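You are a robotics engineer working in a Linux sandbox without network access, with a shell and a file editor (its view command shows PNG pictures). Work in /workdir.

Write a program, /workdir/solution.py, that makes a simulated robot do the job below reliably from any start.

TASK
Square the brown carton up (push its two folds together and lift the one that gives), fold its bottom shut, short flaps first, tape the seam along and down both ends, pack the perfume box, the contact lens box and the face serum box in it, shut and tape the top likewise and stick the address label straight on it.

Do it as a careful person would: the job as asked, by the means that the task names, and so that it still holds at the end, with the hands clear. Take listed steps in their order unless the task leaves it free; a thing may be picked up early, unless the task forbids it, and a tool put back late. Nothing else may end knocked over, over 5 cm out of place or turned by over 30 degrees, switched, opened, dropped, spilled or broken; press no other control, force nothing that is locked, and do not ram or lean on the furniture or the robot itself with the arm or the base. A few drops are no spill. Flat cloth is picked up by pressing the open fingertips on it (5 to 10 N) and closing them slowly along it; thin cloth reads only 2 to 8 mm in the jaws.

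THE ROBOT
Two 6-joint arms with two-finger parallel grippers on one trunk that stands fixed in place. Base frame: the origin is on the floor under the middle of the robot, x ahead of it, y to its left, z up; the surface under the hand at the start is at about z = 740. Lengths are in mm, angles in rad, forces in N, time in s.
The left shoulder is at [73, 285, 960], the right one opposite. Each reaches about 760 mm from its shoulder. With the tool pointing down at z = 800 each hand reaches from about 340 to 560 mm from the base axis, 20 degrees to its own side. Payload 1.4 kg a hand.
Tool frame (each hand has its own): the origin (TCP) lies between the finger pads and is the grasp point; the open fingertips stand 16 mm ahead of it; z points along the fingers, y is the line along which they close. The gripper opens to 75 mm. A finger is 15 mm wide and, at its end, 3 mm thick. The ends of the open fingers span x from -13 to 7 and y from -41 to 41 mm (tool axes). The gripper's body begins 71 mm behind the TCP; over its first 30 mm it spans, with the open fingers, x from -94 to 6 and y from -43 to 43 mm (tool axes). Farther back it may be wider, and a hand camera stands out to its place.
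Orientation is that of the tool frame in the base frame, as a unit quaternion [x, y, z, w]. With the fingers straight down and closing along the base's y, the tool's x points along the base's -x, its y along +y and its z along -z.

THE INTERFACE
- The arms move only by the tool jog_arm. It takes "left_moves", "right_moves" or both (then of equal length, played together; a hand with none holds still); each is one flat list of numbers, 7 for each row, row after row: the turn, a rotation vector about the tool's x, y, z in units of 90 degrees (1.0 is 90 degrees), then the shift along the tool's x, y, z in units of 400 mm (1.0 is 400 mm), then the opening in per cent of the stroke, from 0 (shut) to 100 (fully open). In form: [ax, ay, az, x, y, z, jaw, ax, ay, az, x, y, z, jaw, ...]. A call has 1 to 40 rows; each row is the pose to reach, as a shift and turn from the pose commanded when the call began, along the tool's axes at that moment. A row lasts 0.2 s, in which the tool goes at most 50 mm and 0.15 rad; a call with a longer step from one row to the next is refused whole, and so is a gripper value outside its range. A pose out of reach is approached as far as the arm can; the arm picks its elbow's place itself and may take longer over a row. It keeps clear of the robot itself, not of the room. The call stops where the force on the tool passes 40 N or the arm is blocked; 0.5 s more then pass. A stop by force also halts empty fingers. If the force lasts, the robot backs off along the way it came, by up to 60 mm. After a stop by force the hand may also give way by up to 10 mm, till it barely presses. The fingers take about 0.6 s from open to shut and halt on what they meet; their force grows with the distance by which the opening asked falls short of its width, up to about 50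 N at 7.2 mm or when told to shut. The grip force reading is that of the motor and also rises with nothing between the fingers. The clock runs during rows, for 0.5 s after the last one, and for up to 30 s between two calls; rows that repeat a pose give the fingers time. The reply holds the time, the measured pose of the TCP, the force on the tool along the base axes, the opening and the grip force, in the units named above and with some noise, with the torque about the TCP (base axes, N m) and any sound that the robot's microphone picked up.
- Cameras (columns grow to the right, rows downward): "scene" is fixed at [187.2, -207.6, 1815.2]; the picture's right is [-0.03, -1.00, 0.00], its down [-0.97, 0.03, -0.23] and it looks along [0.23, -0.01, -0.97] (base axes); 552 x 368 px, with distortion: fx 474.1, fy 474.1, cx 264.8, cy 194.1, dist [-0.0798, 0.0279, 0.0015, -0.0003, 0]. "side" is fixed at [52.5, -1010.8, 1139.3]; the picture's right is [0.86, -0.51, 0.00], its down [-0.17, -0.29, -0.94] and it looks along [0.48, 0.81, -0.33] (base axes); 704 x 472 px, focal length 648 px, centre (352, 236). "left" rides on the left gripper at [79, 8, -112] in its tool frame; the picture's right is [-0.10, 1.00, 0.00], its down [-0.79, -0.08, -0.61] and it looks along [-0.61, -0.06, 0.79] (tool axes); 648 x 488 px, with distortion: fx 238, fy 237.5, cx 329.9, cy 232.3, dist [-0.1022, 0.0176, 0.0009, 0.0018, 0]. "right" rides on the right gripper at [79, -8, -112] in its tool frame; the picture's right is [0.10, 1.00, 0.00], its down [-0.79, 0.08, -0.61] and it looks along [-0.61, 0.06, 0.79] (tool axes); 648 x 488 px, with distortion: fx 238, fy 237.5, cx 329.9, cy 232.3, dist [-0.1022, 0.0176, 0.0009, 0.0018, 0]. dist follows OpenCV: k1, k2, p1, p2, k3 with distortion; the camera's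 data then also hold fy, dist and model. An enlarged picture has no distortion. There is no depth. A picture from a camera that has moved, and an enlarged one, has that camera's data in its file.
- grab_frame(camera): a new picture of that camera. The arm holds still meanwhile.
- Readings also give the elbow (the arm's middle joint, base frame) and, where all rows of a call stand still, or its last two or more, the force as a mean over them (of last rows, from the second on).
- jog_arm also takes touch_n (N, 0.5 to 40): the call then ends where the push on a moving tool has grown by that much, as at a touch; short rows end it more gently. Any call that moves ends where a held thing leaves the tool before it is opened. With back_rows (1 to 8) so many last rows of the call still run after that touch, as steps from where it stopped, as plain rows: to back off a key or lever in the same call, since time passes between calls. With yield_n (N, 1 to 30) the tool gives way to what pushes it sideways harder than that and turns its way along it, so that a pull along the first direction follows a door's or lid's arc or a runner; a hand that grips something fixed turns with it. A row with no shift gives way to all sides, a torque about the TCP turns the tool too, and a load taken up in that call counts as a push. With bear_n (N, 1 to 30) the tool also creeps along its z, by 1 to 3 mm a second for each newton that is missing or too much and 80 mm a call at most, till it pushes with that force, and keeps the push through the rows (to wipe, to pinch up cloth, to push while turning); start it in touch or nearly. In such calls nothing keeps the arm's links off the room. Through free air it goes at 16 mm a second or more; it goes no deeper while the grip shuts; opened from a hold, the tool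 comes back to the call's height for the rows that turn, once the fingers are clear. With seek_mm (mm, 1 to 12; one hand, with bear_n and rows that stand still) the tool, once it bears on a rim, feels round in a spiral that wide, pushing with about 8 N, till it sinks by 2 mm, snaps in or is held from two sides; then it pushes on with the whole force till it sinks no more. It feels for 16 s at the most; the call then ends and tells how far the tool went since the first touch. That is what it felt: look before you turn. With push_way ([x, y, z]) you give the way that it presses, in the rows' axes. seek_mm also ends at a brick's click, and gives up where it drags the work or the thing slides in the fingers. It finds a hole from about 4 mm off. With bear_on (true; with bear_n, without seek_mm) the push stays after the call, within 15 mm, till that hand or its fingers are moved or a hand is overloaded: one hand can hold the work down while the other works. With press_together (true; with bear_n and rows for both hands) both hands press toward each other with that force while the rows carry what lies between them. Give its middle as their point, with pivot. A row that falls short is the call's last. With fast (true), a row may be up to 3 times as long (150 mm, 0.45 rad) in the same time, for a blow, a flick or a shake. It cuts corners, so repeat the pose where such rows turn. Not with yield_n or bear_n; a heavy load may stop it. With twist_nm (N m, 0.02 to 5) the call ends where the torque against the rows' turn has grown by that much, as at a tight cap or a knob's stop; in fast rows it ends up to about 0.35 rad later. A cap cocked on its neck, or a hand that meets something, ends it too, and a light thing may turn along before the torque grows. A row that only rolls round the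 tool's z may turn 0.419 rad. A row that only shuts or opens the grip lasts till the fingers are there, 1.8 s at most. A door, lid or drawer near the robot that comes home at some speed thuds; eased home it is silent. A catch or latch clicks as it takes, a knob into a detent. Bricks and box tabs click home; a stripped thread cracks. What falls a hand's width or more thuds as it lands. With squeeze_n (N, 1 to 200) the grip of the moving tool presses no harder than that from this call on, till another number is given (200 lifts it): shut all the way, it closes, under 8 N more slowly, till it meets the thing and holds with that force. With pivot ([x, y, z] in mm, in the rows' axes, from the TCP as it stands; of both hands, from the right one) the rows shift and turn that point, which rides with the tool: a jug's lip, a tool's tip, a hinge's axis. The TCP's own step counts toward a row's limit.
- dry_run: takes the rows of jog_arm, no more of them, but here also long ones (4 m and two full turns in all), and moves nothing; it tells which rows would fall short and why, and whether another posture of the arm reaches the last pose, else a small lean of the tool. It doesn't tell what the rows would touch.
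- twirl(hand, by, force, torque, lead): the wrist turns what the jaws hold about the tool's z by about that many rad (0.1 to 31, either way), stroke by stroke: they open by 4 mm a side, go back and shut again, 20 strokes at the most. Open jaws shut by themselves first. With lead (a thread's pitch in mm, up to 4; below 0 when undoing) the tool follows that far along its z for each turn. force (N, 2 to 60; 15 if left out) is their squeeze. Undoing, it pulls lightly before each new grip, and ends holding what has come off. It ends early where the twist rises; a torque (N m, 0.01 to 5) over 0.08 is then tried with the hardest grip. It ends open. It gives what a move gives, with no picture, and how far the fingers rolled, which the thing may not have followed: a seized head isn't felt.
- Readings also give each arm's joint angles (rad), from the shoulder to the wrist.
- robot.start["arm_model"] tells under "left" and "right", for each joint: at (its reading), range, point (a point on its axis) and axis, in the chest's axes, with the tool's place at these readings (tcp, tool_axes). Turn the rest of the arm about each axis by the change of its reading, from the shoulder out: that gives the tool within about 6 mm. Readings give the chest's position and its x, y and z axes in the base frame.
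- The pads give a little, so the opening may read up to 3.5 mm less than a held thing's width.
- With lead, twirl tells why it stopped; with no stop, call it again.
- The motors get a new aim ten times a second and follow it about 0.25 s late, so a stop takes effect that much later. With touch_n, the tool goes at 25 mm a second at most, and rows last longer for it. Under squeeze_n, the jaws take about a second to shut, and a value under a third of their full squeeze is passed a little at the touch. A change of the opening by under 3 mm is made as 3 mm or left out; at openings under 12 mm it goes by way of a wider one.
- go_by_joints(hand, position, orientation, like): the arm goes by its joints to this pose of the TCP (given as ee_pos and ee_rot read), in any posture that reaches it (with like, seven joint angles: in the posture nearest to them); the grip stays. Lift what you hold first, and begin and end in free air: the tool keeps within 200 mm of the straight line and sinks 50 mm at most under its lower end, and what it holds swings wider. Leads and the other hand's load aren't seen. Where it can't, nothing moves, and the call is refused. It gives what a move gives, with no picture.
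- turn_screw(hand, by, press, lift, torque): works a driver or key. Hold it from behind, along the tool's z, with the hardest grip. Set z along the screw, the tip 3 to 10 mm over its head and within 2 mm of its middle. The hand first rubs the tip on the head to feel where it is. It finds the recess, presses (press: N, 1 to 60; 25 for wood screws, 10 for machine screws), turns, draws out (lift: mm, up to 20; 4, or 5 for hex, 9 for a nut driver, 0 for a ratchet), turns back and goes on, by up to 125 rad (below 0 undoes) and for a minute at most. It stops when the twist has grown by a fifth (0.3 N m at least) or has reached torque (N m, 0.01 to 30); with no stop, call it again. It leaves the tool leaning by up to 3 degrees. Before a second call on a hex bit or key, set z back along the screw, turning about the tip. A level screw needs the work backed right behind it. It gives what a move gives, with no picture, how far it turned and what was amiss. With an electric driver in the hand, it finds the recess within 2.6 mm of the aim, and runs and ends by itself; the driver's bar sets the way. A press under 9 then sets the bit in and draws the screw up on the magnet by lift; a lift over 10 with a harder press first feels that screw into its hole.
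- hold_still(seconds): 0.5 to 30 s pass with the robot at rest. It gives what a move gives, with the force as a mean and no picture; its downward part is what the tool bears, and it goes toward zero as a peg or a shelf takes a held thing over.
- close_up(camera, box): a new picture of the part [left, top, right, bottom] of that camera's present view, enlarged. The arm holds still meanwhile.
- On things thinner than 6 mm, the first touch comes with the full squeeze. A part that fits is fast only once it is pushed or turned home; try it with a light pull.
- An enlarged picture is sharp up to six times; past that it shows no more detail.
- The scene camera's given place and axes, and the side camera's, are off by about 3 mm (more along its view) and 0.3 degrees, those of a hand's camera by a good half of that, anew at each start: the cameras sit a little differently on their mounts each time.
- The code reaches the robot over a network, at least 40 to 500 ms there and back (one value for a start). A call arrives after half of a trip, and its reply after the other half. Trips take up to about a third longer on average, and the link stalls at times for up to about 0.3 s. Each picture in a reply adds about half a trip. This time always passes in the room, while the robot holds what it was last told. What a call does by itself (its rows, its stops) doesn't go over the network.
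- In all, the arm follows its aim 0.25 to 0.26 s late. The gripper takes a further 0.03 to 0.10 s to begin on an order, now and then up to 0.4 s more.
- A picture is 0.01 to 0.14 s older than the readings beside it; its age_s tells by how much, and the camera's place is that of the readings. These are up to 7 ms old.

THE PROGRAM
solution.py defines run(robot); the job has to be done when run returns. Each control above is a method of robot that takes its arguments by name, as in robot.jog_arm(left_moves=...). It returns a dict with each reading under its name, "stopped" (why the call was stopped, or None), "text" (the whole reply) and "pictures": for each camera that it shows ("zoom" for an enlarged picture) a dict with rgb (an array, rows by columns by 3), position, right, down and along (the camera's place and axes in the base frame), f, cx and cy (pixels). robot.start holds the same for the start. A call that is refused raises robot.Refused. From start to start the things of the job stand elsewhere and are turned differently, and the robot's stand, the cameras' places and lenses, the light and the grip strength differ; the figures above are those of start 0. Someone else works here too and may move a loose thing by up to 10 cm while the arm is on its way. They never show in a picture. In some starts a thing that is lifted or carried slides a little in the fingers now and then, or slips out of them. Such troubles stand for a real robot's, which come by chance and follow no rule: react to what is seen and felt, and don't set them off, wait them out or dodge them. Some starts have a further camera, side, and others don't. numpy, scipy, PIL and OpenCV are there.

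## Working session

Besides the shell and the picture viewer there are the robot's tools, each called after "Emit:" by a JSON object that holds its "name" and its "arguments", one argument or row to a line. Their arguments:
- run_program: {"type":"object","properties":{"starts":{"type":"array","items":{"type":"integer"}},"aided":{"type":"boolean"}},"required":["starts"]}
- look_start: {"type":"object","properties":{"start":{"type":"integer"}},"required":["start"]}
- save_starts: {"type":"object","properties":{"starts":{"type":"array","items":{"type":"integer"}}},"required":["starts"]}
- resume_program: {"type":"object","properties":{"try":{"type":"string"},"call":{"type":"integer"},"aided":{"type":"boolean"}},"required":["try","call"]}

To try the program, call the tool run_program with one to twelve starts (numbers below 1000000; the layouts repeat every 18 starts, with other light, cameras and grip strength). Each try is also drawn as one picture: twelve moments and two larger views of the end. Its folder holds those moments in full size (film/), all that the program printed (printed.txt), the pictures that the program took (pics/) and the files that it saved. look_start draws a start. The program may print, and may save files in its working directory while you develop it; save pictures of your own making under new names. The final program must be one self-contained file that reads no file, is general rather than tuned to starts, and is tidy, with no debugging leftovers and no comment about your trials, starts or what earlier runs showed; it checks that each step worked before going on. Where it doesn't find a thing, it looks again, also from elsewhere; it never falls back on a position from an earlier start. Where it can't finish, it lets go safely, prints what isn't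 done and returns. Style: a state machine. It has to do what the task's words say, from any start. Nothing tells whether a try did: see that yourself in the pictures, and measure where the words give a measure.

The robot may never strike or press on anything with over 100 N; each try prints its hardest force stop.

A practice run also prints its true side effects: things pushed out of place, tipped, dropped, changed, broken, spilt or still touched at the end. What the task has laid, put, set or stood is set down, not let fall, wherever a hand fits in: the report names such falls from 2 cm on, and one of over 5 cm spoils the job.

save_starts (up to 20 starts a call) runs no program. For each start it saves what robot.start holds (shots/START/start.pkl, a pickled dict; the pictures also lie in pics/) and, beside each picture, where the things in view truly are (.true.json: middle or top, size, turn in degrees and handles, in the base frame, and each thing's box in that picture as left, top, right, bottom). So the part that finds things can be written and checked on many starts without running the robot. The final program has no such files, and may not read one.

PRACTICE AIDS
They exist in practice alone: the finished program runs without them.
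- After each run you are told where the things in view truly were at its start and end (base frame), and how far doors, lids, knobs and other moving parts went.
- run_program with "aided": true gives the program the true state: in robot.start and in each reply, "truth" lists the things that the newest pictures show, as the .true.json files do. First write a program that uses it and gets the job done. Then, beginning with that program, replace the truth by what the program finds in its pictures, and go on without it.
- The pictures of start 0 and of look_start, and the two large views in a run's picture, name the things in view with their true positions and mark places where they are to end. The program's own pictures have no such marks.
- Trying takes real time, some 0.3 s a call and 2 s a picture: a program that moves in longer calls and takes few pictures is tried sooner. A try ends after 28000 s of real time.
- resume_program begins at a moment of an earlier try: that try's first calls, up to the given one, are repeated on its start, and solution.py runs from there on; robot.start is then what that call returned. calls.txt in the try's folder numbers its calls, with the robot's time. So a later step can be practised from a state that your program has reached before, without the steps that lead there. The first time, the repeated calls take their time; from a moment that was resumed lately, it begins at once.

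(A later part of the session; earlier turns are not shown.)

```bash
cd /workdir && cat dev/job.py
```

```text
# ---------------------------------------------------------------- the job

# Where the carton may stand for each kind of work, as (x, y, yaw), the likelier places first.
FLAT_PLACES = choices((380, 350, 410, 320, 440, 300), (-183, -210, -155, -240, -125, -275, -300), (8, 0, 16))
SHORT_PLACES = choices((380, 360, 400, 340, 420, 320), (-140, -120, -160, -100, -185), (-8, -13, -3, 4))
LONG_PLACES = choices((380, 400, 360, 420, 340), (-200, -170, -230, -260, -290), (-8, -2, -13, 5))
TAPING_PLACES = choices((385, 365, 405, 345, 425, 445, 325, 465), (-140, -170, -110, -200, -80, -235), (43, 48, 38))
LYING_PLACES = choices((420, 395, 445, 370, 470, 345), (-140, -110, -175, -210, -80, -245), (0, 12, -12, -25))
PACKING_PLACES = choices((370, 350, 390, 330, 410, 310), (-80, -55, -110, -30), (-30, -38, -22, -46))
LABEL_PLACES = choices((380, 350, 410, 320), (-150, -260, 20, -300), (28, 15, 5, 42, -10))
SPOTS = choices((170, 215, 260, 143, 305, 238, 350), (330, 280, 385, 235, 440, 495, 360), (0, 30, -30, 60, 90, -60))
LOOKOUTS = ((LEFT, (380, 170)), (RIGHT, (420, -450)), (RIGHT, (400, -180)), (LEFT, (400, -20)))
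WORK_LEFT, GUN_LEFT, TRIES, STRIPS = 90.0, -475.0, 6, 4


def best(candidates, spare, enough=2.0):
    """The first candidate with enough room, else the one with most, and that room. The demand eases as the search goes on."""
    top = None, -np.inf
    for n, candidate in enumerate(candidates):
        value = spare(candidate)
        if value > top[1]:
            top = candidate, value
        if top[1] >= enough - min(0.08 * n, 4):
            break
    return top


def least(*spares):
    """The least of some rooms, which are worked out only as long as there is hope."""
    value = np.inf
    for spare in spares:
        value = min(value, spare())
        if value < -8:
            break
    return value


def offset(A, B):
    """How far a thing of the carton's size moves between two poses."""
    return np.dot(apart(A, B), (1, 150))


def near(K):
    """Places round the one that the carton has."""
    return choices(K.middle[0] + vec(0, -20, 20, -40, 40), K.middle[1] + vec(0, 30, -30, 60), K.yaw + vec(0, -10, 10, -20))


class Job:
    """The state machine. Each state looks at the work, does one step if that is needed, and returns the next state."""

    def __init__(self, robot):
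        self.robot, self.arms = robot, Arms(robot)
        self.eyes = Eyes(robot, self.arms)
        self.K = self.G = self.L = self.edges = None
        self.beyond = [block(900, -210, 0, (500, 540, 400))]
        self.uncalibrated, self.goods, self.inside, self.taped = list(HANDS), {}, [], {}
        self.gun_home = self.gun_taken = self.grip = self.good_held = self.label_held = self.brought = None
        self.labelled, self.tidied, self.counts = False, False, Counter()

    def run(self):
        state = self.find_flat
        while state:
            try:
                state = state()
            except (Trouble, self.robot.Refused) as trouble:
                state = self.recover(state, trouble)
        print(f"Not done: {self.undone()}." if self.undone() else "The carton is packed, taped and labelled.")

    def attempt(self, what, tries=TRIES):
        """Counts a try, and tells how many went before it."""
        self.counts[what] += 1
        if self.counts[what] > tries:
            raise Spent(f"I didn't manage to {what}")
        return self.counts[what] - 1

    # -------- knowing where things are

    def around(self, *but):
        """What hands and carton keep clear of."""
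        if self.edges is None:
            return self.beyond + [block(500, 0, 0, (700, 1600, 80))]
        things = dict(self.goods, gun=gun_box(self.G), feeder=feeder_box(self.L), label=(self.L, vec(*LABEL_HALF, 3)))
        return self.beyond + [box for name, box in things.items() if name not in but]

    def everything(self, *but):
        return self.around(*but) + (self.K.panels() if self.K else [])

    def park(self):
        """Takes both hands out of the scene camera's way, the one with the shorter way first if it can."""
        arms, away = self.arms, [h for h in HANDS if apart(self.arms.aim(h), PARK[h])[0] > 30]
        away.sort(key=lambda h: apart(arms.aim(h), PARK[h])[0])
        for hand in away[:-1]:
            with suppress(Trouble):
                arms.travel(hand, PARK[hand], self.everything(), guarded=False)
                away.remove(hand)
        for hand in away[::-1]:
            arms.travel(hand, PARK[hand], self.everything(), guarded=False)

    def views(self):
        """Pictures to search in: the scene camera's, then the hand cameras' from several places."""
        self.park()
        yield self.eyes.look("scene")
        for hand, (x, y) in LOOKOUTS:
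            with suppress(Trouble):
                self.eyes.go_looking(hand, vec(x, y, TABLE), -Z, (330, 280), self.everything())
                view = self.eyes.look(hand)
                self.park()
                yield view

    def find(self, what, guess):
        for view in self.views():
            found = guess(view)
            if found is not None:
                return view, found
        raise Trouble(f"I can't find the {what}")

    def see_flat(self):
        view, C = self.find("flat carton", guess_flat)
        C, share = fit_flat(self.eyes.closer(view, apply(C, (75, 0, 10)), 190), C)
        if share < 0.4:
            raise Trouble("the flat carton's edges aren't clear")
        self.K = opened(C)
        self.eyes.note_backdrop(self.K)
        note("flat", C[:2, 3], self.K.yaw, share)

    def see_gun(self):
        view, G = self.find("tape gun", guess_gun)
        fitted, share = fit_gun(self.eyes.closer(view, apply(G, (0, 0, 30)), 160), G)
        self.G = fitted if share > 0.3 else G

    def see_label(self):
        view, L = self.find("address label", guess_label)
        fitted, share = fit_fed_label(self.eyes.closer(view, L[:3, 3], 90), L)
        self.L = fitted if share > 0.4 else L

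    def see_good(self, name):
        view, box = self.find(name, lambda view: guess_good(view, name))
        fitted, share = fit_good(self.eyes.closer(view, box[0][:3, 3], 90), name, box)
        self.goods[name] = fitted if share > 0.4 else box

    def see(self, skew=0, flaps=0):
        """Finds the opened carton again; its skew and its upper flaps may be off by about so many degrees."""
        def fit(M):
            return fit_carton(sight, M, (15, 15, 6, skew, *(flaps * (M.flaps[M.upper] < 80 * DEG) * (not M.lying))))

        self.park()
        K = self.K
        for wide in (False, False, True, False, True):
            sight = self.eyes.sight(K.middle + 30 * Z)
            before, (K, _) = K, max(map(fit, rough_cartons(sight, self.K) if wide else [K]), key=lambda found: found[1])
            N = unfolded(sight, K)
            K = K if N is K else fit(N)[0]
            note("seen", describe(K), sight.agreement(K))
            if sight.agreement(K) > 0.7 and apart(K.T, before.T)[0] < 40:
                self.K = K
                return sight
        raise Trouble("I can't make out how the carton stands")

    def guard(self):
        if displaced(self.eyes.sight(self.K.middle + 30 * Z), self.K):
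            raise Trouble("the carton has been moved")

    # -------- choosing and reaching places

    def overhang(self, K):
        return self.edges[0] - min(T[0, 3] - np.abs(T[0, :3]) @ half for T, half in K.panels())

    def stands(self, K):
        """Whether the carton is on the table, but for its flaps or a corner, and clear of the other things."""
        allowed = 60 if K.lying else 50 if abs(K.yaw) > 30 else 25 if K.upper == LID else -8
        return self.overhang(K) < allowed and carton_room(K, self.around()) > 10

    def place(self, K, places, *spares, enough=2.0):
        """The carton at the place that has most room by all these measures, and that room."""
        candidates = sorted(filter(self.stands, (K.moved(*place) for place in places)), key=lambda N: not N.lying and self.overhang(N) > 25)
        N, room = best(candidates, lambda N: least(*[partial(spare, N) for spare in spares]), enough)
        note("place", N and describe(N), room)
        if N is None:
            raise Trouble("no room for the carton")
        return N, room

    def carrier(self):
        """How the standing carton is moved, and the room for that: by a flap while it is empty and one is upright."""
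        by_flap = not self.inside and self.K.flaps[self.K.upper][self.K.facing(-self.K.far)] < 20 * DEG
        return (carry_by_flap, flap_spare) if by_flap else (carry, carry_spare)

    def bring(self, places, spare):
        """Moves the standing carton to one of the places, unless it has room enough where it is."""
        if spare(self.K) < (-4 if self.brought is places else 0):
            goal, room = self.place(self.K, places, spare, lambda N: self.carrier()[1](self.arms, N, N, self.around()))
            self.carry_to(goal, spare, room)
            self.brought = places

    def stage(self, goal, way_spare):
        """The goal if the carton can be taken there in one go, else a place on the way."""
        arms, K, boxes = self.arms, self.K, self.around()
        (x, y, _), (dx, dy, _), turn = goal.middle, K.middle - goal.middle, K.yaw - goal.yaw
        stages = choices(x + vec(0, -20, dx / 2, -40, dx), y + vec(0, dy / 2, dy), goal.yaw + turn * vec(0, 0.5, 0.75, 1))
        stages = [goal] + [N for N in (K.moved(*stage) for stage in stages[1:]) if offset(N.T, K.T) > 25 and self.stands(N)]
        return best(stages, lambda N: least(lambda: way_spare(arms, K, N, boxes),
                                            lambda: max(way_spare(arms, N, goal, boxes), -3) + 1), 0)[0]

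    def carry_to(self, goal, spare, room):
        """Takes the standing carton toward the goal, in several goes if need be, till it has about the room that it would have there."""
        for goes in range(6):
            if spare(self.K) >= min(room - 2, 0) - 1.5 * max(goes - 1, 0) or offset(self.K.T, goal.T) < 8:
                return
            move, way_spare = self.carrier()
            N = self.stage(goal, way_spare)
            move(self.arms, self.K, N, self.around())
            self.K = N
            self.see(10 * (not self.taped), 8)
        raise Trouble("the carton didn't get to its place")

    def stand(self, places, spare):
        """Stands the lying carton up: at one of the places if a hand can take it there, else about where it lies."""
        arms, K, boxes = self.arms, self.K, self.around()
        reach = partial(flap_spare, arms, K, boxes=boxes)
        N, _ = self.place(tumbled(K), places, reach, spare)
        if reach(N) < -2:
            N, _ = self.place(tumbled(K), near(K), reach)
        carry_by_flap(arms, K, N, boxes)
        self.K = N
        self.see(10 * (not self.taped), 10)

    def ready_gun(self):
        """Turns the gun so that it can be taken for taping, and moves it out of the carton's way."""
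        for _ in range(4):
            if gun_spare(self.arms, self.G, self.everything("gun")) >= 0 and self.G[1, 3] < GUN_LEFT + 15:
                return
            astray = self.gun_taken is not None and offset(self.G, self.gun_taken) > 40
            self.shove(self.gun_taken if astray else self.better_for_gun())
        raise Trouble("the tape gun didn't come to lie well")

    def better_for_gun(self):
        arms, G, boxes = self.arms, self.G, self.everything("gun")
        moves = choices((0, -25, -50, 25, -80), (0, -25, -50, 30, 60, 100), (0, 10, 18, 26, 34, 42, 50, -15, -35))
        goals = [slid(G, (dx, min(0, GUN_LEFT - G[1, 3]) + dy, turn * DEG + 1e-9)) for dx, dy, turn in moves]
        goal, room = best((M for M in goals if M[0, 3] > self.edges[0] + 80 and M[1, 3] < GUN_LEFT + 5), lambda M: least(
            lambda: gun_spare(arms, M, boxes) - 4,
            lambda: min(clearance(carried(inv(blend(G, M, s)), GUN_BALLS), boxes) for s in (0.5, 1)) - 6,
            lambda: shove_posture(arms, G, M, boxes).spare - 2))
        if goal is None:
            raise Trouble("no room for the tape gun")
        note("gun goal", difference(G, goal)[2] / DEG, goal[:2, 3] - G[:2, 3], room)
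        return goal

    def shove(self, goal):
        """Moves the gun to the goal, or as far toward it as one grip allows."""
        arms, G, boxes = self.arms, self.G, self.everything("gun")
        self.G, _ = best([blend(G, goal, s) for s in (1, 0.75, 0.5, 0.3)], lambda M: shove_posture(arms, G, M, boxes).spare, 0.5)
        lay = shove_gun(arms, self.eyes, G, self.G, boxes)
        self.gun_home = lay if self.gun_home is None else self.gun_home
        self.see_gun()

    def put_aside(self, name):
        """Moves a box to a free spot left of the work, where the hand can take it again."""
        arms, (B, half), boxes = self.arms, self.goods[name], self.everything(name)
        spots = [block(x, y, (yaw + end) * DEG + 1e-9, 2 * half)[0] for y, x, yaw in SPOTS for end in (0, 180)]

        def free(view, bare, S):
            ground = face(S, -half[0] - 8, half[0] + 8, -half[1] - 8, half[1] + 8, -half[2])
            return (ground[:, 1].min() > WORK_LEFT + 20 and np.prod(shows(view, bare, ground)) > 0.9
                    and clearance(box_balls(S, half), boxes) > 23)

        def spare(hand, grips, S):
            return least(lambda: good_posture(arms, [S], half, boxes).spare - 4,
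                         lambda: good_posture(arms, [B, S], half, boxes, hand, grips).spare - 1)

        ways = [(min(good_posture(arms, [B], half, boxes, hand, grips).spare, 6), hand, grips)
                for grips, hand in product((LEVEL_GRIP, ROLLED_GRIP), HANDS)]
        ways = sorted((way for way in ways if way[0] >= TIGHT + 1), key=lambda way: -way[0])
        for view in islice(self.views(), 2):
            open_spots = list(filter(partial(free, view, bare_table(view)), spots))
            for at_box, hand, grips in ways:
                S, room = best(open_spots, partial(spare, hand, grips), min(2, at_box - 1))
                note("aside", name, hand, grips[0], S is not None and S[:2, 3], room)
                if room >= min(-1, at_box - 1.5):
                    self.take(name, hand, good_posture(arms, [B, S], half, boxes, hand, grips))
                    self.goods[name] = S, half
                    return self.set_down()
        self.push_free(name)

    def push_free(self, name):
        """Pushes a box that the fingers can't get round along its length, to where it lies freer."""
        arms, (B, half), boxes = self.arms, self.goods[name], self.everything(name)

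        def spare(option):
            hand, far = option
            midway, S = (shifted(B, s * far * B[:3, 0]) for s in (0.5, 1))
            return least(lambda: S[0, 3] - self.edges[0] - 60, lambda: min(clearance(box_balls(M, half), boxes) for M in (midway, S)) + 4,
                         lambda: push_posture(arms, hand, B, half, far, boxes).spare,
                         lambda: max(good_posture(arms, [S], half, boxes, h, LEVEL_GRIP).spare for h in HANDS) - 2)

        (hand, far), room = best(choices(HANDS, (50, -50, 80, -80, 110, -110, 140, -140)), spare)
        note("push", name, hand, far, room)
        if room < TIGHT:
            raise Trouble(f"no room to move the {name}")
        push_box(arms, hand, (B, half), far, boxes)
        self.goods[name] = shifted(B, far * B[:3, 0]), half

    def take(self, name, hand, posture):
        at = need(posture, f"take the {name}")
        self.good_held = name, hand, at
        with trying(self.arms, hand, at):
            self.goods[name] = pick(self.arms, self.eyes, hand, name, self.goods[name], at, self.everything(name))

    def set_down(self):
        name, hand, at = self.good_held
        set_aside(self.arms, hand, at, *self.goods[name], self.everything(name))
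        self.good_held = None

    # -------- the states

    def find_flat(self):
        self.attempt("find the carton")
        self.see_flat()
        far = max(T[0, 3] + np.abs(T[0, :3]) @ half for T, half in self.K.panels())
        self.beyond = [block(max(far + 10, 600) + 250, -210, 0, (500, 540, 400))]
        return self.calibrate

    def calibrate(self):
        """Finds each arm's offsets from its camera's pictures of the flat carton."""
        if not self.uncalibrated:
            return self.survey
        arms, eyes, hand = self.arms, self.eyes, self.uncalibrated[0]
        self.attempt(f"calibrate the {hand} arm", 4)
        C, sights, arms.fix[hand] = flat_frame(self.K), [], np.zeros(9)
        for T in eyes.viewpoints(hand, apply(C, (75, 0, 10)), self.around()):
            with suppress(Trouble):
                arms.travel(hand, T, self.around())
                view = eyes.look(hand)
                seen, share, normal = fit_camera(view, C)
                if share > 0.3:
                    sights.append((view.raw, seen, normal))
                    misfits = eyes.calibrate(hand, sights)
        self.see_flat()
        far, turn = apart(C, flat_frame(self.K))
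        note("calibrated", hand, len(sights), sights and misfits, far)
        if far < 3 and turn < DEG and len(sights) >= 4 and np.sort(misfits)[3] < 8:
            self.uncalibrated.remove(hand)
        return self.calibrate

    def survey(self):
        self.attempt("find all things")
        self.see_gun()
        self.see_label()
        for name in GOODS:
            self.see_good(name)
        self.edges = table_edges(self.eyes.look("scene"))
        self.arms.guard = self.guard
        return self.clear_table

    def clear_table(self):
        """Moves the boxes and the gun out of the carton's way."""
        for name, (B, half) in self.goods.items():
            if B[1, 3] - np.abs(B[1, :3]) @ half < WORK_LEFT:
                self.attempt(f"move the {name} aside")
                self.put_aside(name)
                self.see_good(name)
                return self.clear_table
        self.ready_gun()
        return self.lay_ready

    def lay_ready(self):
        """Slides the flat carton to where it can be squared and stood up."""
        self.see_flat()
        arms, K, boxes = self.arms, self.K, self.around()

        def standing_spare(N):
            squared = opened(flat_frame(N), 85)
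            return flap_spare(arms, squared, tumbled(squared), boxes)

        spares = lambda N: squaring_spare(arms, N, boxes), standing_spare
        here = least(*[partial(spare, K) for spare in spares])
        if here >= 0:
            return self.square
        goal, room = self.place(K, FLAT_PLACES, *spares, lambda N: max(sliding_spare(arms, K, N, boxes) + 5, 3), enough=7)
        if here >= min(room, 0) - 2 * self.counts["slide the carton"]:
            return self.square
        self.attempt("slide the carton")
        N = self.stage(goal, sliding_spare)
        slide(arms, K, N, boxes)
        self.K = N
        return self.lay_ready

    def square(self):
        self.attempt("square the carton")
        Squarer(self.arms, self.K, self.around()).square()
        self.K = opened(flat_frame(self.K), 85)
        self.see(skew=20)
        return self.stand_up

    def stand_up(self):
        if not self.K.lying:
            return self.fold_shorts
        self.attempt("stand the carton up")
        self.stand(SHORT_PLACES, lambda N: shorts_spare(self.arms, N, self.around()))
        return self.stand_up

    def fold_shorts(self):
        arms, boxes = self.arms, self.around()
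        for hand in (RIGHT, LEFT):
            K = self.K
            if K.flaps[K.upper][K.facing(SIDE[hand] * K.left)] < 60 * DEG:
                failures = self.attempt(f"fold the {hand} short flap of the {END_NAMES[K.upper]}")
                self.bring(SHORT_PLACES, lambda N: shorts_spare(arms, N, boxes) + 3)
                fold_shorts(arms, self.K, hand, boxes, failures)
                self.K.skew = np.pi / 2
                self.see(6 * (not self.taped), 10)
                return self.fold_shorts
        return self.fold_longs

    def fold_longs(self):
        arms, boxes = self.arms, self.around()
        for side, name in ((-1, "near"), (1, "far")):
            K = self.K
            if K.flaps[K.upper][K.facing(side * K.far)] < HALF_SHUT * DEG:
                self.attempt(f"fold the {name} long flap of the {END_NAMES[K.upper]}", 4)
                self.bring(LONG_PLACES, lambda N: longs_spare(arms, N, boxes))
                fold_long(arms, self.K, self.K.facing(side * self.K.far), boxes)
                self.see(4 * (not self.taped), 10)
                return self.fold_longs
        return self.tape

    def tape(self):
        arms, end = self.arms, self.K.upper
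        self.attempt(f"tape the {END_NAMES[end]}", 9)
        self.K.flaps[end][::2] = np.minimum(self.K.flaps[end][::2], (GABLE + 10) * DEG)
        self.bring(TAPING_PLACES, lambda N: taping_spare(arms, N, self.around("gun")))
        self.see_gun()
        self.ready_gun()
        self.grip = TAPING_GRIP
        self.G, self.grip = take_gun(arms, self.eyes, self.G, self.everything("gun"))
        self.gun_taken, self.gun_home = self.G, self.G if self.gun_home is None else self.gun_home
        if slid_in_hand(self.grip):
            raise Trouble("the tape gun has slid in the fingers")
        self.K.skew = np.pi / 2
        taper = Taper(arms, self.eyes, self.K, self.grip, self.around("gun"))
        try:
            taper.lay()
        finally:
            self.grip = taper.grip
        self.counts["strips", end] += 1
        return self.check_tape

    def return_gun(self):
        put_gun(self.arms, self.eyes, self.G, self.grip, self.everything("gun"))
        self.grip = None

    def check_tape(self):
        self.attempt("see the tape", 16)
        if self.grip is not None:
            self.return_gun()
        view = self.see().view
        arms, K = self.arms, self.K
        shares = [seam_taped(view, K)]
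        for hand in HANDS:
            with suppress(Trouble):
                shares.append(tail_taped(arms, self.eyes, K, hand, self.everything()))
        note("tape", *shares)
        if min(shares) < 0.7 and self.counts["strips", K.upper] < STRIPS:
            print(f"The tape on the {END_NAMES[K.upper]} isn't whole; I lay another strip.")
            return self.tape
        self.taped[K.upper] = min(shares) >= 0.7
        return self.turn_over if K.upper == BOTTOM else self.peel_label

    def turn_over(self):
        """Lays the carton on a long wall, and stands it on its bottom by a lid flap."""
        arms, K, boxes = self.arms, self.K, self.around()
        if K.upper == LID and not K.lying:
            return self.pack
        tries = self.attempt("turn the carton over", 8)
        if K.lying:
            self.stand(PACKING_PLACES, lambda N: packing_spare(arms, N, boxes))
            return self.turn_over

        def spare(M, N):
            return least(lambda: carry_spare(arms, M, N, boxes), lambda: flap_spare(arms, N, tumbled(N), boxes))

        N, room = self.place(tumbled(K), LYING_PLACES + near(K), partial(spare, K))
        if room < -1 and tries < 3:
            goal, more = self.place(tumbled(K), LYING_PLACES, lambda N: spare(K.moved(*N.middle[:2], N.yaw), N))
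            if more > room + 2:
                self.carry_to(K.moved(*goal.middle[:2], goal.yaw), lambda M: spare(M, goal), more)
                return self.turn_over
        carry(arms, K, N, boxes)
        self.K = N
        self.see()
        return self.turn_over

    def pack(self):
        arms = self.arms
        name = next((name for name in GOODS if name not in self.inside), None)
        self.see(flaps=8)
        if name is None:
            return self.fold_shorts
        failures = self.attempt(f"pack the {name}", 7)
        self.bring(PACKING_PLACES, lambda N: packing_spare(arms, N, self.around()))
        if failures > 0 and len(self.inside) == 2 or failures > 1 and self.inside:
            make_room(arms, self.K, self.around())
        self.see_good(name)
        B, half = self.goods[name]
        posture = good_posture(arms, [B], half, self.everything(name))
        if posture.spare < 2:
            self.put_aside(name)
            return self.pack
        self.take(name, LEFT, posture)
        put_in(arms, self.K, self.goods[name][1], LANES[len(self.inside)], self.around(name), failures > 3)
        self.good_held = None
        self.look_inside()
        return self.pack

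    def look_inside(self):
        """Notes the boxes that the left hand's camera sees in the carton."""
        self.arms.grip(LEFT, 48, squeeze_n=200)
        self.arms.travel(LEFT, in_carton(self.K, MIDDLE_LANE, OVER_CARTON), self.everything(), keep=10, guarded=False)
        for name in packed(self.eyes.look(LEFT), self.K):
            if name not in self.inside:
                self.inside.append(name)
                del self.goods[name]
        note("inside", self.inside)

    def peel_label(self):
        arms = self.arms
        failures = self.attempt("peel the label off")
        self.see_label()
        L, boxes = self.L, self.around("feeder", "label")

        def spare(hand, N):
            return labelling_spare(arms, L, N, hand, boxes)

        self.bring(LABEL_PLACES, lambda N: best(HANDS, lambda hand: spare(hand, N))[1])
        hand, _ = best(HANDS, lambda hand: spare(hand, self.K), 0)
        at = need(label_posture(arms, L, self.K, hand, boxes), "take the label")
        peel(arms, self.eyes, hand, at, L, self.everything("label"), min(failures, 3))
        self.label_held = hand, at
        return self.stick_label

    def stick_label(self):
        self.attempt("stick the label on", 3)
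        hand, at = self.label_held
        lay_label(self.arms, hand, at, self.K, self.around("label"))
        self.label_held = None
        self.see()
        slant = label_slant(self.eyes.zoom(self.K.middle + HALF[1] * Z, 120), self.K, hand)
        note("slant", slant)
        if slant is None:
            return self.peel_label
        self.labelled = slant < 8
        return self.tidy

    def tidy(self):
        """Puts the gun back as it lay, and takes the hands away."""
        self.attempt("put the tape gun back")
        self.see_gun()
        far, turn = apart(self.G, self.gun_home)
        if far > 20 or turn > 12 * DEG:
            self.shove(self.gun_home)
            return self.tidy
        self.park()
        self.tidied = True
        return None

    # -------- trouble

    def let_go(self, anywhere):
        """Puts down what the hands hold, but for the label, and draws them back."""
        arms = self.arms
        for hand in HANDS:
            if anywhere and arms.load[hand] is not None and arms.gap(hand) > 15:
                with suppress(Trouble):
                    arms.lower(hand, [shifted(arms.aim(hand), -down * Z) for down in range(10, 300, 10)])
                arms.load[hand] = None
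        if self.grip is not None and arms.load[RIGHT] is not None:
            arms.back_off(LEFT)
            arms.back_off(RIGHT, Z)
            self.return_gun()
        if self.good_held and arms.load[self.good_held[1]] is not None and arms.gap(self.good_held[1]) > 15:
            self.set_down()
        self.grip = self.good_held = None
        for hand in HANDS:
            if not self.label_held or self.label_held[0] != hand:
                arms.load[hand] = None
                if arms.gap(hand) > 0.6:
                    arms.grip(hand, max(arms.gap(hand) + 12, 30), squeeze_n=200)
                arms.back_off(hand)
        self.park()

    def recover(self, state, trouble):
        """Lets go, looks at everything anew, and tells which state to go on with."""
        print(f"{state.__name__}: {trouble}")
        note("TROUBLE", state.__name__, trouble)
        for anywhere in (False, False, True, True):
            with suppress(Trouble, self.robot.Refused):
                self.let_go(anywhere)
                if isinstance(trouble, Spent) or self.counts["trouble"] > 20:
                    break
                self.counts["trouble"] += 1
                return self.look_anew(state)
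        return None

    def look_anew(self, state):
        if self.edges is None:
            return self.find_flat
        if state in (self.clear_table, self.lay_ready, self.square):
            state = self.clear_table
            self.see_flat()
        else:
            self.see(8 * (not self.taped), 25)
        if state == self.pack:
            with suppress(Trouble):
                self.look_inside()
        with suppress(Trouble):
            self.see_gun()
        for name in list(self.goods):
            self.see_good(name)
        return state

    def undone(self):
        steps = [("taping the bottom", self.taped.get(BOTTOM)), *[(f"packing the {name}", name in self.inside) for name in GOODS],
                 ("taping the top", self.taped.get(LID)), ("the label", self.labelled), ("putting the tape gun back", self.tidied)]
        return ", ".join(step for step, done in steps if not done)


def run(robot):
    Job(robot).run()
```

```bash
cd /workdir && grep -n "note(\|keep(\|describe\|SNAP\|snap" dev/{kin,cam,body,flat,carton,sight,things,arms,moves,eyes,square,turn,fold,gun,tape,pack,label}.py | cut -c1-220; head -30 dev/kin.py; python3 -c "import pyflakes" ; python3 -c "import pylint"; python3 --version; cat mc.sh
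```

```text
dev/square.py:76:    note("slid", *[arms.miss(h, at[h](8)) for h in HANDS])
dev/square.py:141:        if skew in (35, 95, 136): note("fold", skew, self.fold(), self.arms.force(RIGHT) @ self.C[:3, :3])
dev/square.py:153:        note("touch", self.tip(LEFT), self.tip(RIGHT))
dev/square.py:167:        note("pushed", height, push, self.tip(LEFT), self.tip(RIGHT), self.arms.gap(RIGHT))
dev/turn.py:165:    note("by flap", hand, at.args[0], postures[hand].spare)
dev/turn.py:173:    note("carried", arms.miss(hand))
dev/turn.py:179:    note("down", arms.miss(hand), arms.force(hand))
dev/fold.py:114:    note("pinch", hand, arms.gap(hand), arms.miss(hand))
dev/fold.py:147:    note("splayed", arms.miss(RIGHT), arms.miss(LEFT))
dev/fold.py:162:        note("short", last, arms.miss(hand) @ rot(Z, K.yaw * DEG), arms.felt(hand, TIP) @ rot(Z, K.yaw * DEG), np.linalg.norm(arms.felt(hand, TIP)))
dev/fold.py:193:            note("long", bend, arms.miss(LEFT), arms.miss(LEFT, at(bend)))
dev/gun.py:86:        note("gun", G[:3, 3], share, coloured(view, RED, G @ pose(np.eye(3), HANDLE[0]), HANDLE[1]))
dev/gun.py:111:    note("grip", difference(TAPING_GRIP, grip) / vec(DEG, DEG, DEG, 1, 1, 1))
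dev/tape.py:79:        note("roller", np.round(stop).astype(int), self.roller(), round(self.top), round(self.aside))
dev/tape.py:118:        note("flat", arms.miss(LEFT, at(0)) @ self.axes, arms.felt(LEFT, TIP) @ self.axes)
dev/tape.py:144:        note("pin", before @ self.axes, arms.miss(LEFT, at(0)) @ self.axes, arms.felt(LEFT, TIP) @ self.axes)
dev/tape.py:154:            if "snap" in self.arms.heard:
dev/tape.py:209:    keep(view, "tail")
dev/pack.py:41:        note("good", name, seen[0][:2, 3] - B[:2, 3], seen[1], share, coloured(view, GOODS[name][0], *seen), coloured(view, GOODS[name][0], B, half))
dev/pack.py:49:    note("gripped", arms.gap(hand))
dev/pack.py:152:    note("in", packer.across - across, free, arms.miss(LEFT, in_carton(K, packer.across, height)), arms.gap(LEFT))
dev/pack.py:178:    note("packed", [shows(view, masks[name], inside)[0] for name in GOODS])
dev/label.py:72:            note("pinch", arms.miss(hand, at(L)), arms.force(hand), arms.gap(hand))
dev/label.py:77:    keep(view, "held"); note("feeder bare", shows(view, view.grey < 0.42, face(L, -10, 44, -22, 22, 0)))
dev/label.py:121:    note("label on", difference(P, L)[3:], share); keep(view, "label")
from collections import Counter, namedtuple
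from contextlib import contextmanager, suppress
from functools import partial
from itertools import islice, product, takewhile

import numpy as np
import cv2
from scipy.optimize import least_squares
from scipy.spatial.transform import Rotation as Rot

# ---------------------------------------------------------------- geometry

X, Y, Z = np.eye(3)
DEG = np.pi / 180
LEFT, RIGHT = "left", "right"


def vec(*a):
    return np.array(a, float)


def unit(v):
    v = np.asarray(v, float)
    return v / np.linalg.norm(v)


def wrap(a):
    return (a + np.pi) % (2 * np.pi) - np.pi


Python 3.13.15
#!/bin/bash
cd /workdir; OMP_NUM_THREADS=1 python3 dev/fake.py "$@" > /tmp/mc.txt 2>&1; cat /tmp/mc.txtTraceback (most recent call last):
  File "<string>", line 1, in <module>
    import pyflakes
ModuleNotFoundError: No module named 'pyflakes'
Traceback (most recent call last):
  File "<string>", line 1, in <module>
    import pylint
ModuleNotFoundError: No module named 'pylint'
```

Emit:
{"name": "run_program", "arguments": {
  "starts": [3996,4001,4005,4009,4013,3997,3999,4008,4000,4002,4010,4012]
}}

```text
start 3996: the program ran to its end; ended at 1892 s after 1093 calls; force stops 0; side effects: none; picture: runs/097_start3996/film.png
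truly, at the start (base frame, mm): brown carton middle [452.0, -280.0, 742.0], turned -75.0 degrees; perfume box middle [316.0, 31.0, 758.0], turned -53.0 degrees; brown carton inside top [409.0, -292.0, 818.0], turned -75.0 degrees; contact lens box middle [225.0, -164.0, 753.0], turned 95.0 degrees; face serum box middle [253.0, 154.0, 757.0], turned -68.0 degrees; address label middle [507.0, -85.0, 815.0], turned -71.0 degrees; brown carton left bottom flap middle [362.0, -273.0, 748.0], turned to 0.0 degrees (shut 90.0, open 0.0); brown carton front bottom flap middle [366.0, -303.0, 742.0], turned to 0.1 degrees (shut 90.0, open 0.0); brown carton left wall middle [444.0, -251.0, 748.0], turned to 2.0 degrees (shut 90.0, open 0.0); brown carton back bottom flap middle [405.0, -448.0, 751.0], turned to 0.0 degrees (shut 90.0, open 0.0); brown carton right bottom flap middle [417.0, -476.0, 744.0], turned to -0.0 degrees (shut 90.0, open 0.0); label feeder middle [539.0, -74.0, 777.0], turned -71.0 degrees; brown carton back wall middle [491.0, -425.0, 751.0], turned to 178.0 degrees (shut 90.0, open 0.0); brown carton left top flap middle [526.0, -229.0, 748.0], turned to 0.0 degrees (shut 90.0, open 0.0); brown carton front top flap middle [538.0, -257.0, 742.0], turned to 0.0 degrees (shut 90.0, open 0.0); brown carton back top flap middle [577.0, -402.0, 751.0], turned to -0.1 degrees (shut 90.0, open 0.0)
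truly, at the end (base frame, mm): brown carton middle [396.0, 58.0, 792.0], turned -65.0 degrees; perfume box middle [337.0, 18.0, 765.0], turned 117.0 degrees; brown carton inside top [327.0, 25.0, 748.0], turned -65.0 degrees; contact lens box middle [284.0, -6.0, 760.0], turned 116.0 degrees; face serum box middle [381.0, 43.0, 764.0], turned 115.0 degrees; address label middle [284.0, 13.0, 845.0], turned 26.0 degrees; red tape gun middle [430.0, -620.0, 769.0], turned 9.0 degrees; folded pyjama top middle [370.0, 847.0, 771.0], turned -89.0 degrees; folded pyjama top middle [361.0, 850.0, 750.0], turned -91.0 degrees
truly, parts that move: brown carton left bottom flap turns from 90 (shut) to 0 (open) degrees: 0 at the start, 0 to 138.4 on the way, 89.7 at the end; brown carton front bottom flap turns from 90 (shut) to 0 (open) degrees: 0.1 at the start, -22.3 to 90.3 on the way, 90 at the end; brown carton left wall turns from 90 (shut) to 0 (open) degrees: 2 at the start, 2 to 135 on the way, 89.3 at the end; brown carton back bottom flap turns from 90 (shut) to 0 (open) degrees: 0 at the start, -32.2 to 90.3 on the way, 90 at the end; brown carton right bottom flap turns from 90 (shut) to 0 (open) degrees: -0 at the start, -0 to 146.9 on the way, 89.7 at the end; brown carton back wall turns from 90 (shut) to 0 (open) degrees: 178 at the start, 45 to 178 on the way, 90.7 at the end; brown carton left top flap turns from 90 (shut) to 0 (open) degrees: 0 at the start, -1.1 to 138.8 on the way, 89.9 at the end; brown carton front top flap turns from 90 (shut) to 0 (open) degrees: 0 at the start, -28.7 to 90.3 on the way, 90.2 at the end

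start 4001: the program ran to its end; ended at 1579 s after 955 calls; force stops 0; side effects: none; picture: runs/097_start4001/film.png
truly, at the start (base frame, mm): perfume box middle [390.0, 8.0, 758.0], turned -28.0 degrees; brown carton inside top [440.0, -177.0, 818.0], turned -110.0 degrees; contact lens box middle [523.0, 156.0, 753.0], turned 92.0 degrees; face serum box middle [328.0, 189.0, 757.0], turned -17.0 degrees; address label middle [508.0, 10.0, 815.0], turned -90.0 degrees; brown carton front bottom flap middle [398.0, -162.0, 742.0], turned to 0.0 degrees (shut 90.0, open 0.0); brown carton back bottom flap middle [347.0, -303.0, 751.0], turned to 0.0 degrees (shut 90.0, open 0.0); brown carton left bottom flap middle [412.0, -135.0, 748.0], turned to 0.0 degrees (shut 90.0, open 0.0); brown carton back wall middle [430.0, -333.0, 751.0], turned to 178.0 degrees (shut 90.0, open 0.0); brown carton left wall middle [492.0, -164.0, 748.0], turned to 2.0 degrees (shut 90.0, open 0.0); brown carton right bottom flap middle [340.0, -333.0, 744.0], turned to -0.0 degrees (shut 90.0, open 0.0); brown carton right wall middle [420.0, -362.0, 744.0], turned to 2.0 degrees (shut 90.0, open 0.0); brown carton front top flap middle [565.0, -223.0, 742.0], turned to 0.0 degrees (shut 90.0, open 0.0); brown carton left top flap middle [572.0, -193.0, 748.0], turned to 0.0 degrees (shut 90.0, open 0.0); label feeder middle [541.0, 10.0, 777.0], turned -90.0 degrees; brown carton back top flap middle [514.0, -364.0, 751.0], turned to 0.0 degrees (shut 90.0, open 0.0)
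truly, at the end (base frame, mm): brown carton middle [451.0, -222.0, 792.0], turned -62.0 degrees; perfume box middle [397.0, -263.0, 765.0], turned 119.0 degrees; brown carton inside top [383.0, -258.0, 748.0], turned -62.0 degrees; contact lens box middle [341.0, -290.0, 760.0], turned 118.0 degrees; face serum box middle [437.0, -238.0, 764.0], turned 119.0 degrees; address label middle [360.0, -282.0, 845.0], turned -152.0 degrees; brown carton back wall middle [317.0, -297.0, 792.0], turned to 91.5 degrees (shut 90.0, open 0.0); brown carton back top flap middle [351.0, -279.0, 843.0], turned to 90.2 degrees (shut 90.0, open 0.0); brown carton right top flap middle [416.0, -320.0, 839.0], turned to 89.9 degrees (shut 90.0, open 0.0); brown carton right wall middle [434.0, -354.0, 792.0], turned to 88.5 degrees (shut 90.0, open 0.0); brown carton back bottom flap middle [351.0, -279.0, 742.0], turned to 90.0 degrees (shut 90.0, open 0.0); red tape gun middle [532.0, -568.0, 769.0], turned 33.0 degrees; brown carton right bottom flap middle [416.0, -320.0, 745.0], turned to 89.7 degrees (shut 90.0, open 0.0)
truly, parts that move: brown carton front bottom flap turns from 90 (shut) to 0 (open) degrees: 0 at the start, -24.2 to 90.3 on the way, 90 at the end; brown carton back bottom flap turns from 90 (shut) to 0 (open) degrees: 0 at the start, -19.7 to 90.3 on the way, 90 at the end; brown carton left bottom flap turns from 90 (shut) to 0 (open) degrees: 0 at the start, 0 to 138.9 on the way, 89.7 at the end; brown carton back wall turns from 90 (shut) to 0 (open) degrees: 178 at the start, 45 to 178 on the way, 91.5 at the end; brown carton left wall turns from 90 (shut) to 0 (open) degrees: 2 at the start, 2 to 135 on the way, 88.5 at the end; brown carton right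 bottom flap turns from 90 (shut) to 0 (open) degrees: -0 at the start, -0 to 147.8 on the way, 89.7 at the end; brown carton right wall turns from 90 (shut) to 0 (open) degrees: 2 at the start, 2 to 135 on the way, 88.5 at the end; brown carton front top flap turns from 90 (shut) to 0 (open) degrees: 0 at the start, -18.8 to 90.3 on the way, 90.2 at the end

start 4005: the program ran to its end; ended at 2472 s after 1551 calls; force stops 0; side effects: none; picture: runs/097_start4005/film.png
truly, at the start (base frame, mm): brown carton middle [379.0, -207.0, 742.0], turned -80.0 degrees; perfume box middle [392.0, 32.0, 758.0], turned -9.0 degrees; brown carton inside top [335.0, -214.0, 818.0], turned -80.0 degrees; contact lens box middle [308.0, 148.0, 753.0], turned 18.0 degrees; face serum box middle [498.0, 141.0, 757.0], turned -77.0 degrees; address label middle [508.0, -18.0, 815.0], turned -83.0 degrees; brown carton left bottom flap middle [290.0, -192.0, 748.0], turned to 0.0 degrees (shut 90.0, open 0.0); brown carton front bottom flap middle [292.0, -222.0, 742.0], turned to 0.0 degrees (shut 90.0, open 0.0); brown carton left wall middle [374.0, -177.0, 748.0], turned to 2.0 degrees (shut 90.0, open 0.0); brown carton back bottom flap middle [317.0, -370.0, 751.0], turned to 0.0 degrees (shut 90.0, open 0.0); brown carton back wall middle [405.0, -354.0, 751.0], turned to 178.0 degrees (shut 90.0, open 0.0); brown carton right bottom flap middle [327.0, -398.0, 744.0], turned to -0.0 degrees (shut 90.0, open 0.0); brown carton left top flap middle [458.0, -162.0, 748.0], turned to 0.0 degrees (shut 90.0, open 0.0); label feeder middle [541.0, -13.0, 777.0], turned -83.0 degrees; brown carton right wall middle [410.0, -384.0, 744.0], turned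 to 2.0 degrees (shut 90.0, open 0.0); brown carton front top flap middle [467.0, -191.0, 742.0], turned to 0.0 degrees (shut 90.0, open 0.0)
truly, at the end (base frame, mm): brown carton middle [456.0, -244.0, 792.0], turned -77.0 degrees; perfume box middle [393.0, -267.0, 765.0], turned 105.0 degrees; brown carton inside top [382.0, -262.0, 748.0], turned -77.0 degrees; contact lens box middle [335.0, -282.0, 760.0], turned 102.0 degrees; face serum box middle [439.0, -255.0, 764.0], turned 104.0 degrees; address label middle [350.0, -285.0, 845.0], turned -166.0 degrees; brown carton right wall middle [406.0, -367.0, 792.0], turned to 88.8 degrees (shut 90.0, open 0.0); brown carton right top flap middle [397.0, -330.0, 839.0], turned to 89.9 degrees (shut 90.0, open 0.0); red tape gun middle [478.0, -603.0, 769.0], turned -8.0 degrees; brown carton back wall middle [307.0, -282.0, 792.0], turned to 91.2 degrees (shut 90.0, open 0.0); brown carton back top flap middle [345.0, -274.0, 843.0], turned to 90.2 degrees (shut 90.0, open 0.0); brown carton right bottom flap middle [397.0, -330.0, 745.0], turned to 89.7 degrees (shut 90.0, open 0.0); brown carton back bottom flap middle [345.0, -274.0, 742.0], turned to 90.0 degrees (shut 90.0, open 0.0); folded pyjama top middle [420.0, 897.0, 771.0], turned -89.0 degrees
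truly, parts that move: brown carton left bottom flap turns from 90 (shut) to 0 (open) degrees: 0 at the start, 0 to 138 on the way, 89.7 at the end; brown carton front bottom flap turns from 90 (shut) to 0 (open) degrees: 0 at the start, -25.6 to 90.4 on the way, 90 at the end; brown carton left wall turns from 90 (shut) to 0 (open) degrees: 2 at the start, 2 to 135 on the way, 88.8 at the end; brown carton back bottom flap turns from 90 (shut) to 0 (open) degrees: 0 at the start, -16.7 to 90.3 on the way, 90 at the end; brown carton back wall turns from 90 (shut) to 0 (open) degrees: 178 at the start, 45 to 178 on the way, 91.2 at the end; brown carton right bottom flap turns from 90 (shut) to 0 (open) degrees: -0 at the start, -0 to 149.7 on the way, 89.7 at the end; brown carton left top flap turns from 90 (shut) to 0 (open) degrees: 0 at the start, -1.4 to 138.6 on the way, 89.9 at the end; brown carton right wall turns from 90 (shut) to 0 (open) degrees: 2 at the start, 2 to 135 on the way, 88.8 at the end
clear_table: the perfume box isn't where it was
tape: an arm fell short of its way
The tape on the bottom isn't whole; I lay another strip.
tape: an arm fell short of its way
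pack: the boxes in the carton leave no room
tape: an arm fell short of its way

start 4009: the program ran to its end; ended at 1630 s after 990 calls; force stops 0; side effects: none; picture: runs/097_start4009/film.png
truly, at the start (base frame, mm): brown carton middle [391.0, -84.0, 742.0], turned -94.0 degrees; perfume box middle [283.0, 91.0, 758.0], turned 157.0 degrees; brown carton inside top [347.0, -81.0, 818.0], turned -94.0 degrees; contact lens box middle [262.0, 260.0, 753.0], turned -52.0 degrees; face serum box middle [423.0, 329.0, 757.0], turned -43.0 degrees; address label middle [500.0, 161.0, 815.0], turned -72.0 degrees; brown carton front bottom flap middle [302.0, -78.0, 742.0], turned to 0.0 degrees (shut 90.0, open 0.0); brown carton left bottom flap middle [308.0, -48.0, 748.0], turned to 0.0 degrees (shut 90.0, open 0.0); brown carton left wall middle [393.0, -54.0, 748.0], turned to 2.0 degrees (shut 90.0, open 0.0); brown carton back bottom flap middle [292.0, -228.0, 751.0], turned to 0.0 degrees (shut 90.0, open 0.0); brown carton back wall middle [381.0, -234.0, 751.0], turned to 178.0 degrees (shut 90.0, open 0.0); brown carton right bottom flap middle [294.0, -258.0, 744.0], turned to -0.0 degrees (shut 90.0, open 0.0); brown carton right wall middle [379.0, -264.0, 744.0], turned to 2.0 degrees (shut 90.0, open 0.0); brown carton left top flap middle [478.0, -60.0, 748.0], turned to 0.0 degrees (shut 90.0, open 0.0); brown carton front top flap middle [480.0, -90.0, 742.0], turned to 0.0 degrees (shut 90.0, open 0.0); brown carton back top flap middle [469.0, -240.0, 751.0], turned to 0.0 degrees (shut 90.0, open 0.0)
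truly, at the end (base frame, mm): brown carton middle [429.0, -95.0, 792.0], turned -52.0 degrees; perfume box middle [372.0, -141.0, 765.0], turned -48.0 degrees; brown carton inside top [368.0, -143.0, 748.0], turned -52.0 degrees; contact lens box middle [333.0, -178.0, 760.0], turned 124.0 degrees; face serum box middle [415.0, -114.0, 764.0], turned 130.0 degrees; address label middle [345.0, -171.0, 845.0], turned -142.0 degrees; red tape gun middle [435.0, -476.0, 769.0], turned 2.0 degrees
truly, parts that move: brown carton front bottom flap turns from 90 (shut) to 0 (open) degrees: 0 at the start, -26.3 to 90.3 on the way, 90 at the end; brown carton left bottom flap turns from 90 (shut) to 0 (open) degrees: 0 at the start, 0 to 137.8 on the way, 89.7 at the end; brown carton left wall turns from 90 (shut) to 0 (open) degrees: 2 at the start, 2 to 135 on the way, 89 at the end; brown carton back bottom flap turns from 90 (shut) to 0 (open) degrees: 0 at the start, -16.7 to 90.3 on the way, 90 at the end; brown carton back wall turns from 90 (shut) to 0 (open) degrees: 178 at the start, 45 to 178 on the way, 91 at the end; brown carton right bottom flap turns from 90 (shut) to 0 (open) degrees: -0 at the start, -0 to 143.4 on the way, 89.7 at the end; brown carton right wall turns from 90 (shut) to 0 (open) degrees: 2 at the start, 2 to 135 on the way, 89 at the end; brown carton left top flap turns from 90 (shut) to 0 (open) degrees: 0 at the start, -1.2 to 136.9 on the way, 89.9 at the end
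pack: the boxes in the carton leave no room

start 4013: the program ran to its end; ended at 2198 s after 1335 calls; force stops 0; side effects: none; picture: runs/097_start4013/film.png
truly, at the start (base frame, mm): brown carton middle [449.0, -274.0, 742.0], turned -55.0 degrees; perfume box middle [331.0, -109.0, 758.0], turned 164.0 degrees; brown carton inside top [412.0, -299.0, 818.0], turned -55.0 degrees; contact lens box middle [344.0, 150.0, 753.0], turned 179.0 degrees; face serum box middle [427.0, -47.0, 757.0], turned 95.0 degrees; address label middle [533.0, -17.0, 815.0], turned -108.0 degrees; brown carton left bottom flap middle [362.0, -298.0, 748.0], turned to 0.0 degrees (shut 90.0, open 0.0); brown carton front bottom flap middle [376.0, -325.0, 742.0], turned to 0.1 degrees (shut 90.0, open 0.0); brown carton left wall middle [432.0, -249.0, 748.0], turned to 2.0 degrees (shut 90.0, open 0.0); brown carton back bottom flap middle [462.0, -448.0, 751.0], turned to 0.0 degrees (shut 90.0, open 0.0); brown carton left top flap middle [502.0, -201.0, 748.0], turned to 0.0 degrees (shut 90.0, open 0.0); brown carton front top flap middle [522.0, -223.0, 742.0], turned to 0.0 degrees (shut 90.0, open 0.0); brown carton back wall middle [535.0, -397.0, 751.0], turned to 178.0 degrees (shut 90.0, open 0.0); brown carton right bottom flap middle [482.0, -470.0, 744.0], turned to -0.0 degrees (shut 90.0, open 0.0); brown carton back top flap middle [608.0, -347.0, 751.0], turned to -0.1 degrees (shut 90.0, open 0.0); label feeder middle [565.0, -28.0, 777.0], turned -108.0 degrees
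truly, at the end (base frame, mm): brown carton middle [457.0, -92.0, 792.0], turned -48.0 degrees; perfume box middle [412.0, -145.0, 765.0], turned -46.0 degrees; brown carton inside top [400.0, -144.0, 748.0], turned -48.0 degrees; contact lens box middle [364.0, -183.0, 760.0], turned -48.0 degrees; face serum box middle [450.0, -113.0, 764.0], turned 132.0 degrees; address label middle [374.0, -170.0, 845.0], turned -138.0 degrees; red tape gun middle [477.0, -698.0, 769.0], turned 12.0 degrees; folded pyjama top middle [420.0, 847.0, 771.0], turned -89.0 degrees; folded pyjama top middle [412.0, 850.0, 750.0], turned -91.0 degrees
truly, parts that move: brown carton left bottom flap turns from 90 (shut) to 0 (open) degrees: 0 at the start, 0 to 139.7 on the way, 89.7 at the end; brown carton front bottom flap turns from 90 (shut) to 0 (open) degrees: 0.1 at the start, -23.5 to 90.3 on the way, 90 at the end; brown carton left wall turns from 90 (shut) to 0 (open) degrees: 2 at the start, 2 to 135 on the way, 89.1 at the end; brown carton back bottom flap turns from 90 (shut) to 0 (open) degrees: 0 at the start, -29.1 to 90.3 on the way, 90 at the end; brown carton left top flap turns from 90 (shut) to 0 (open) degrees: 0 at the start, -1.5 to 141.6 on the way, 90 at the end; brown carton front top flap turns from 90 (shut) to 0 (open) degrees: 0 at the start, -25.4 to 90.3 on the way, 90.2 at the end; brown carton back wall turns from 90 (shut) to 0 (open) degrees: 178 at the start, 45 to 178 on the way, 90.9 at the end; brown carton right bottom flap turns from 90 (shut) to 0 (open) degrees: -0 at the start, -0 to 148.2 on the way, 89.7 at the end
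The tape on the top isn't whole; I lay another strip.
tape: the right hand can't reach that far
tape: the tape gun didn't come to lie well
tape: the right hand can't reach that far

start 3997: the program ran to its end; ended at 1632 s after 958 calls; force stops 0; side effects: none; picture: runs/097_start3997/film.png
truly, at the start (base frame, mm): brown carton middle [529.0, -151.0, 742.0], turned -72.0 degrees; perfume box middle [381.0, 36.0, 758.0], turned -178.0 degrees; brown carton inside top [486.0, -165.0, 818.0], turned -72.0 degrees; contact lens box middle [420.0, 220.0, 753.0], turned 142.0 degrees; face serum box middle [490.0, 38.0, 757.0], turned 33.0 degrees; address label middle [618.0, 68.0, 815.0], turned -68.0 degrees; brown carton left bottom flap middle [439.0, -149.0, 748.0], turned to 0.0 degrees (shut 90.0, open 0.0); brown carton front bottom flap middle [444.0, -179.0, 742.0], turned to 0.0 degrees (shut 90.0, open 0.0); brown carton left wall middle [520.0, -123.0, 748.0], turned to 2.0 degrees (shut 90.0, open 0.0); brown carton back bottom flap middle [490.0, -321.0, 751.0], turned to 0.0 degrees (shut 90.0, open 0.0); label feeder middle [649.0, 80.0, 777.0], turned -68.0 degrees; brown carton right bottom flap middle [503.0, -349.0, 744.0], turned to -0.0 degrees (shut 90.0, open 0.0); brown carton back wall middle [575.0, -294.0, 751.0], turned to 178.0 degrees (shut 90.0, open 0.0); brown carton left top flap middle [601.0, -97.0, 748.0], turned to 0.0 degrees (shut 90.0, open 0.0); brown carton front top flap middle [613.0, -124.0, 742.0], turned to 0.0 degrees (shut 90.0, open 0.0); brown carton right wall middle [584.0, -323.0, 744.0], turned to 2.0 degrees (shut 90.0, open 0.0)
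truly, at the end (base frame, mm): brown carton middle [466.0, -137.0, 792.0], turned -76.0 degrees; perfume box middle [404.0, -160.0, 765.0], turned -74.0 degrees; brown carton inside top [391.0, -155.0, 748.0], turned -76.0 degrees; contact lens box middle [344.0, -179.0, 760.0], turned -75.0 degrees; face serum box middle [450.0, -155.0, 764.0], turned -75.0 degrees; address label middle [362.0, -170.0, 845.0], turned -166.0 degrees; red tape gun middle [530.0, -545.0, 769.0], turned 10.0 degrees
truly, parts that move: brown carton left bottom flap turns from 90 (shut) to 0 (open) degrees: 0 at the start, 0 to 137.2 on the way, 89.7 at the end; brown carton front bottom flap turns from 90 (shut) to 0 (open) degrees: 0 at the start, -24.1 to 90.3 on the way, 90 at the end; brown carton left wall turns from 90 (shut) to 0 (open) degrees: 2 at the start, 2 to 135 on the way, 89.3 at the end; brown carton back bottom flap turns from 90 (shut) to 0 (open) degrees: 0 at the start, -14 to 90.3 on the way, 90 at the end; brown carton right bottom flap turns from 90 (shut) to 0 (open) degrees: -0 at the start, -0 to 148 on the way, 89.7 at the end; brown carton back wall turns from 90 (shut) to 0 (open) degrees: 178 at the start, 45 to 178 on the way, 90.6 at the end; brown carton left top flap turns from 90 (shut) to 0 (open) degrees: 0 at the start, -1.4 to 139.4 on the way, 89.9 at the end; brown carton front top flap turns from 90 (shut) to 0 (open) degrees: 0 at the start, -25 to 90.3 on the way, 90.2 at the end

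start 3999: the program ran to its end; ended at 1728 s after 916 calls; force stops 0; side effects: none; picture: runs/097_start3999/film.png
truly, at the start (base frame, mm): brown carton middle [489.0, -87.0, 742.0], turned -63.0 degrees; perfume box middle [468.0, 170.0, 758.0], turned 47.0 degrees; brown carton inside top [449.0, -108.0, 818.0], turned -63.0 degrees; contact lens box middle [400.0, 319.0, 753.0], turned -66.0 degrees; face serum box middle [590.0, 282.0, 757.0], turned 6.0 degrees; address label middle [602.0, 121.0, 815.0], turned -67.0 degrees; brown carton left bottom flap middle [400.0, -100.0, 748.0], turned to 0.0 degrees (shut 90.0, open 0.0); brown carton front bottom flap middle [410.0, -128.0, 742.0], turned to 0.0 degrees (shut 90.0, open 0.0); brown carton left wall middle [475.0, -61.0, 748.0], turned to 2.0 degrees (shut 90.0, open 0.0); brown carton left top flap middle [550.0, -22.0, 748.0], turned to 0.0 degrees (shut 90.0, open 0.0); brown carton back bottom flap middle [479.0, -261.0, 751.0], turned to 0.0 degrees (shut 90.0, open 0.0); brown carton front top flap middle [568.0, -47.0, 742.0], turned to 0.0 degrees (shut 90.0, open 0.0); brown carton back wall middle [558.0, -220.0, 751.0], turned to 178.0 degrees (shut 90.0, open 0.0); brown carton right bottom flap middle [496.0, -286.0, 744.0], turned to -0.0 degrees (shut 90.0, open 0.0); brown carton right wall middle [572.0, -247.0, 744.0], turned to 2.0 degrees (shut 90.0, open 0.0); brown carton back top flap middle [637.0, -180.0, 751.0], turned to 0.0 degrees (shut 90.0, open 0.0)
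truly, at the end (base frame, mm): brown carton middle [452.0, -86.0, 792.0], turned -42.0 degrees; perfume box middle [407.0, -144.0, 765.0], turned -39.0 degrees; brown carton inside top [400.0, -143.0, 748.0], turned -42.0 degrees; contact lens box middle [368.0, -182.0, 760.0], turned 138.0 degrees; face serum box middle [446.0, -111.0, 764.0], turned -41.0 degrees; address label middle [378.0, -170.0, 845.0], turned -133.0 degrees
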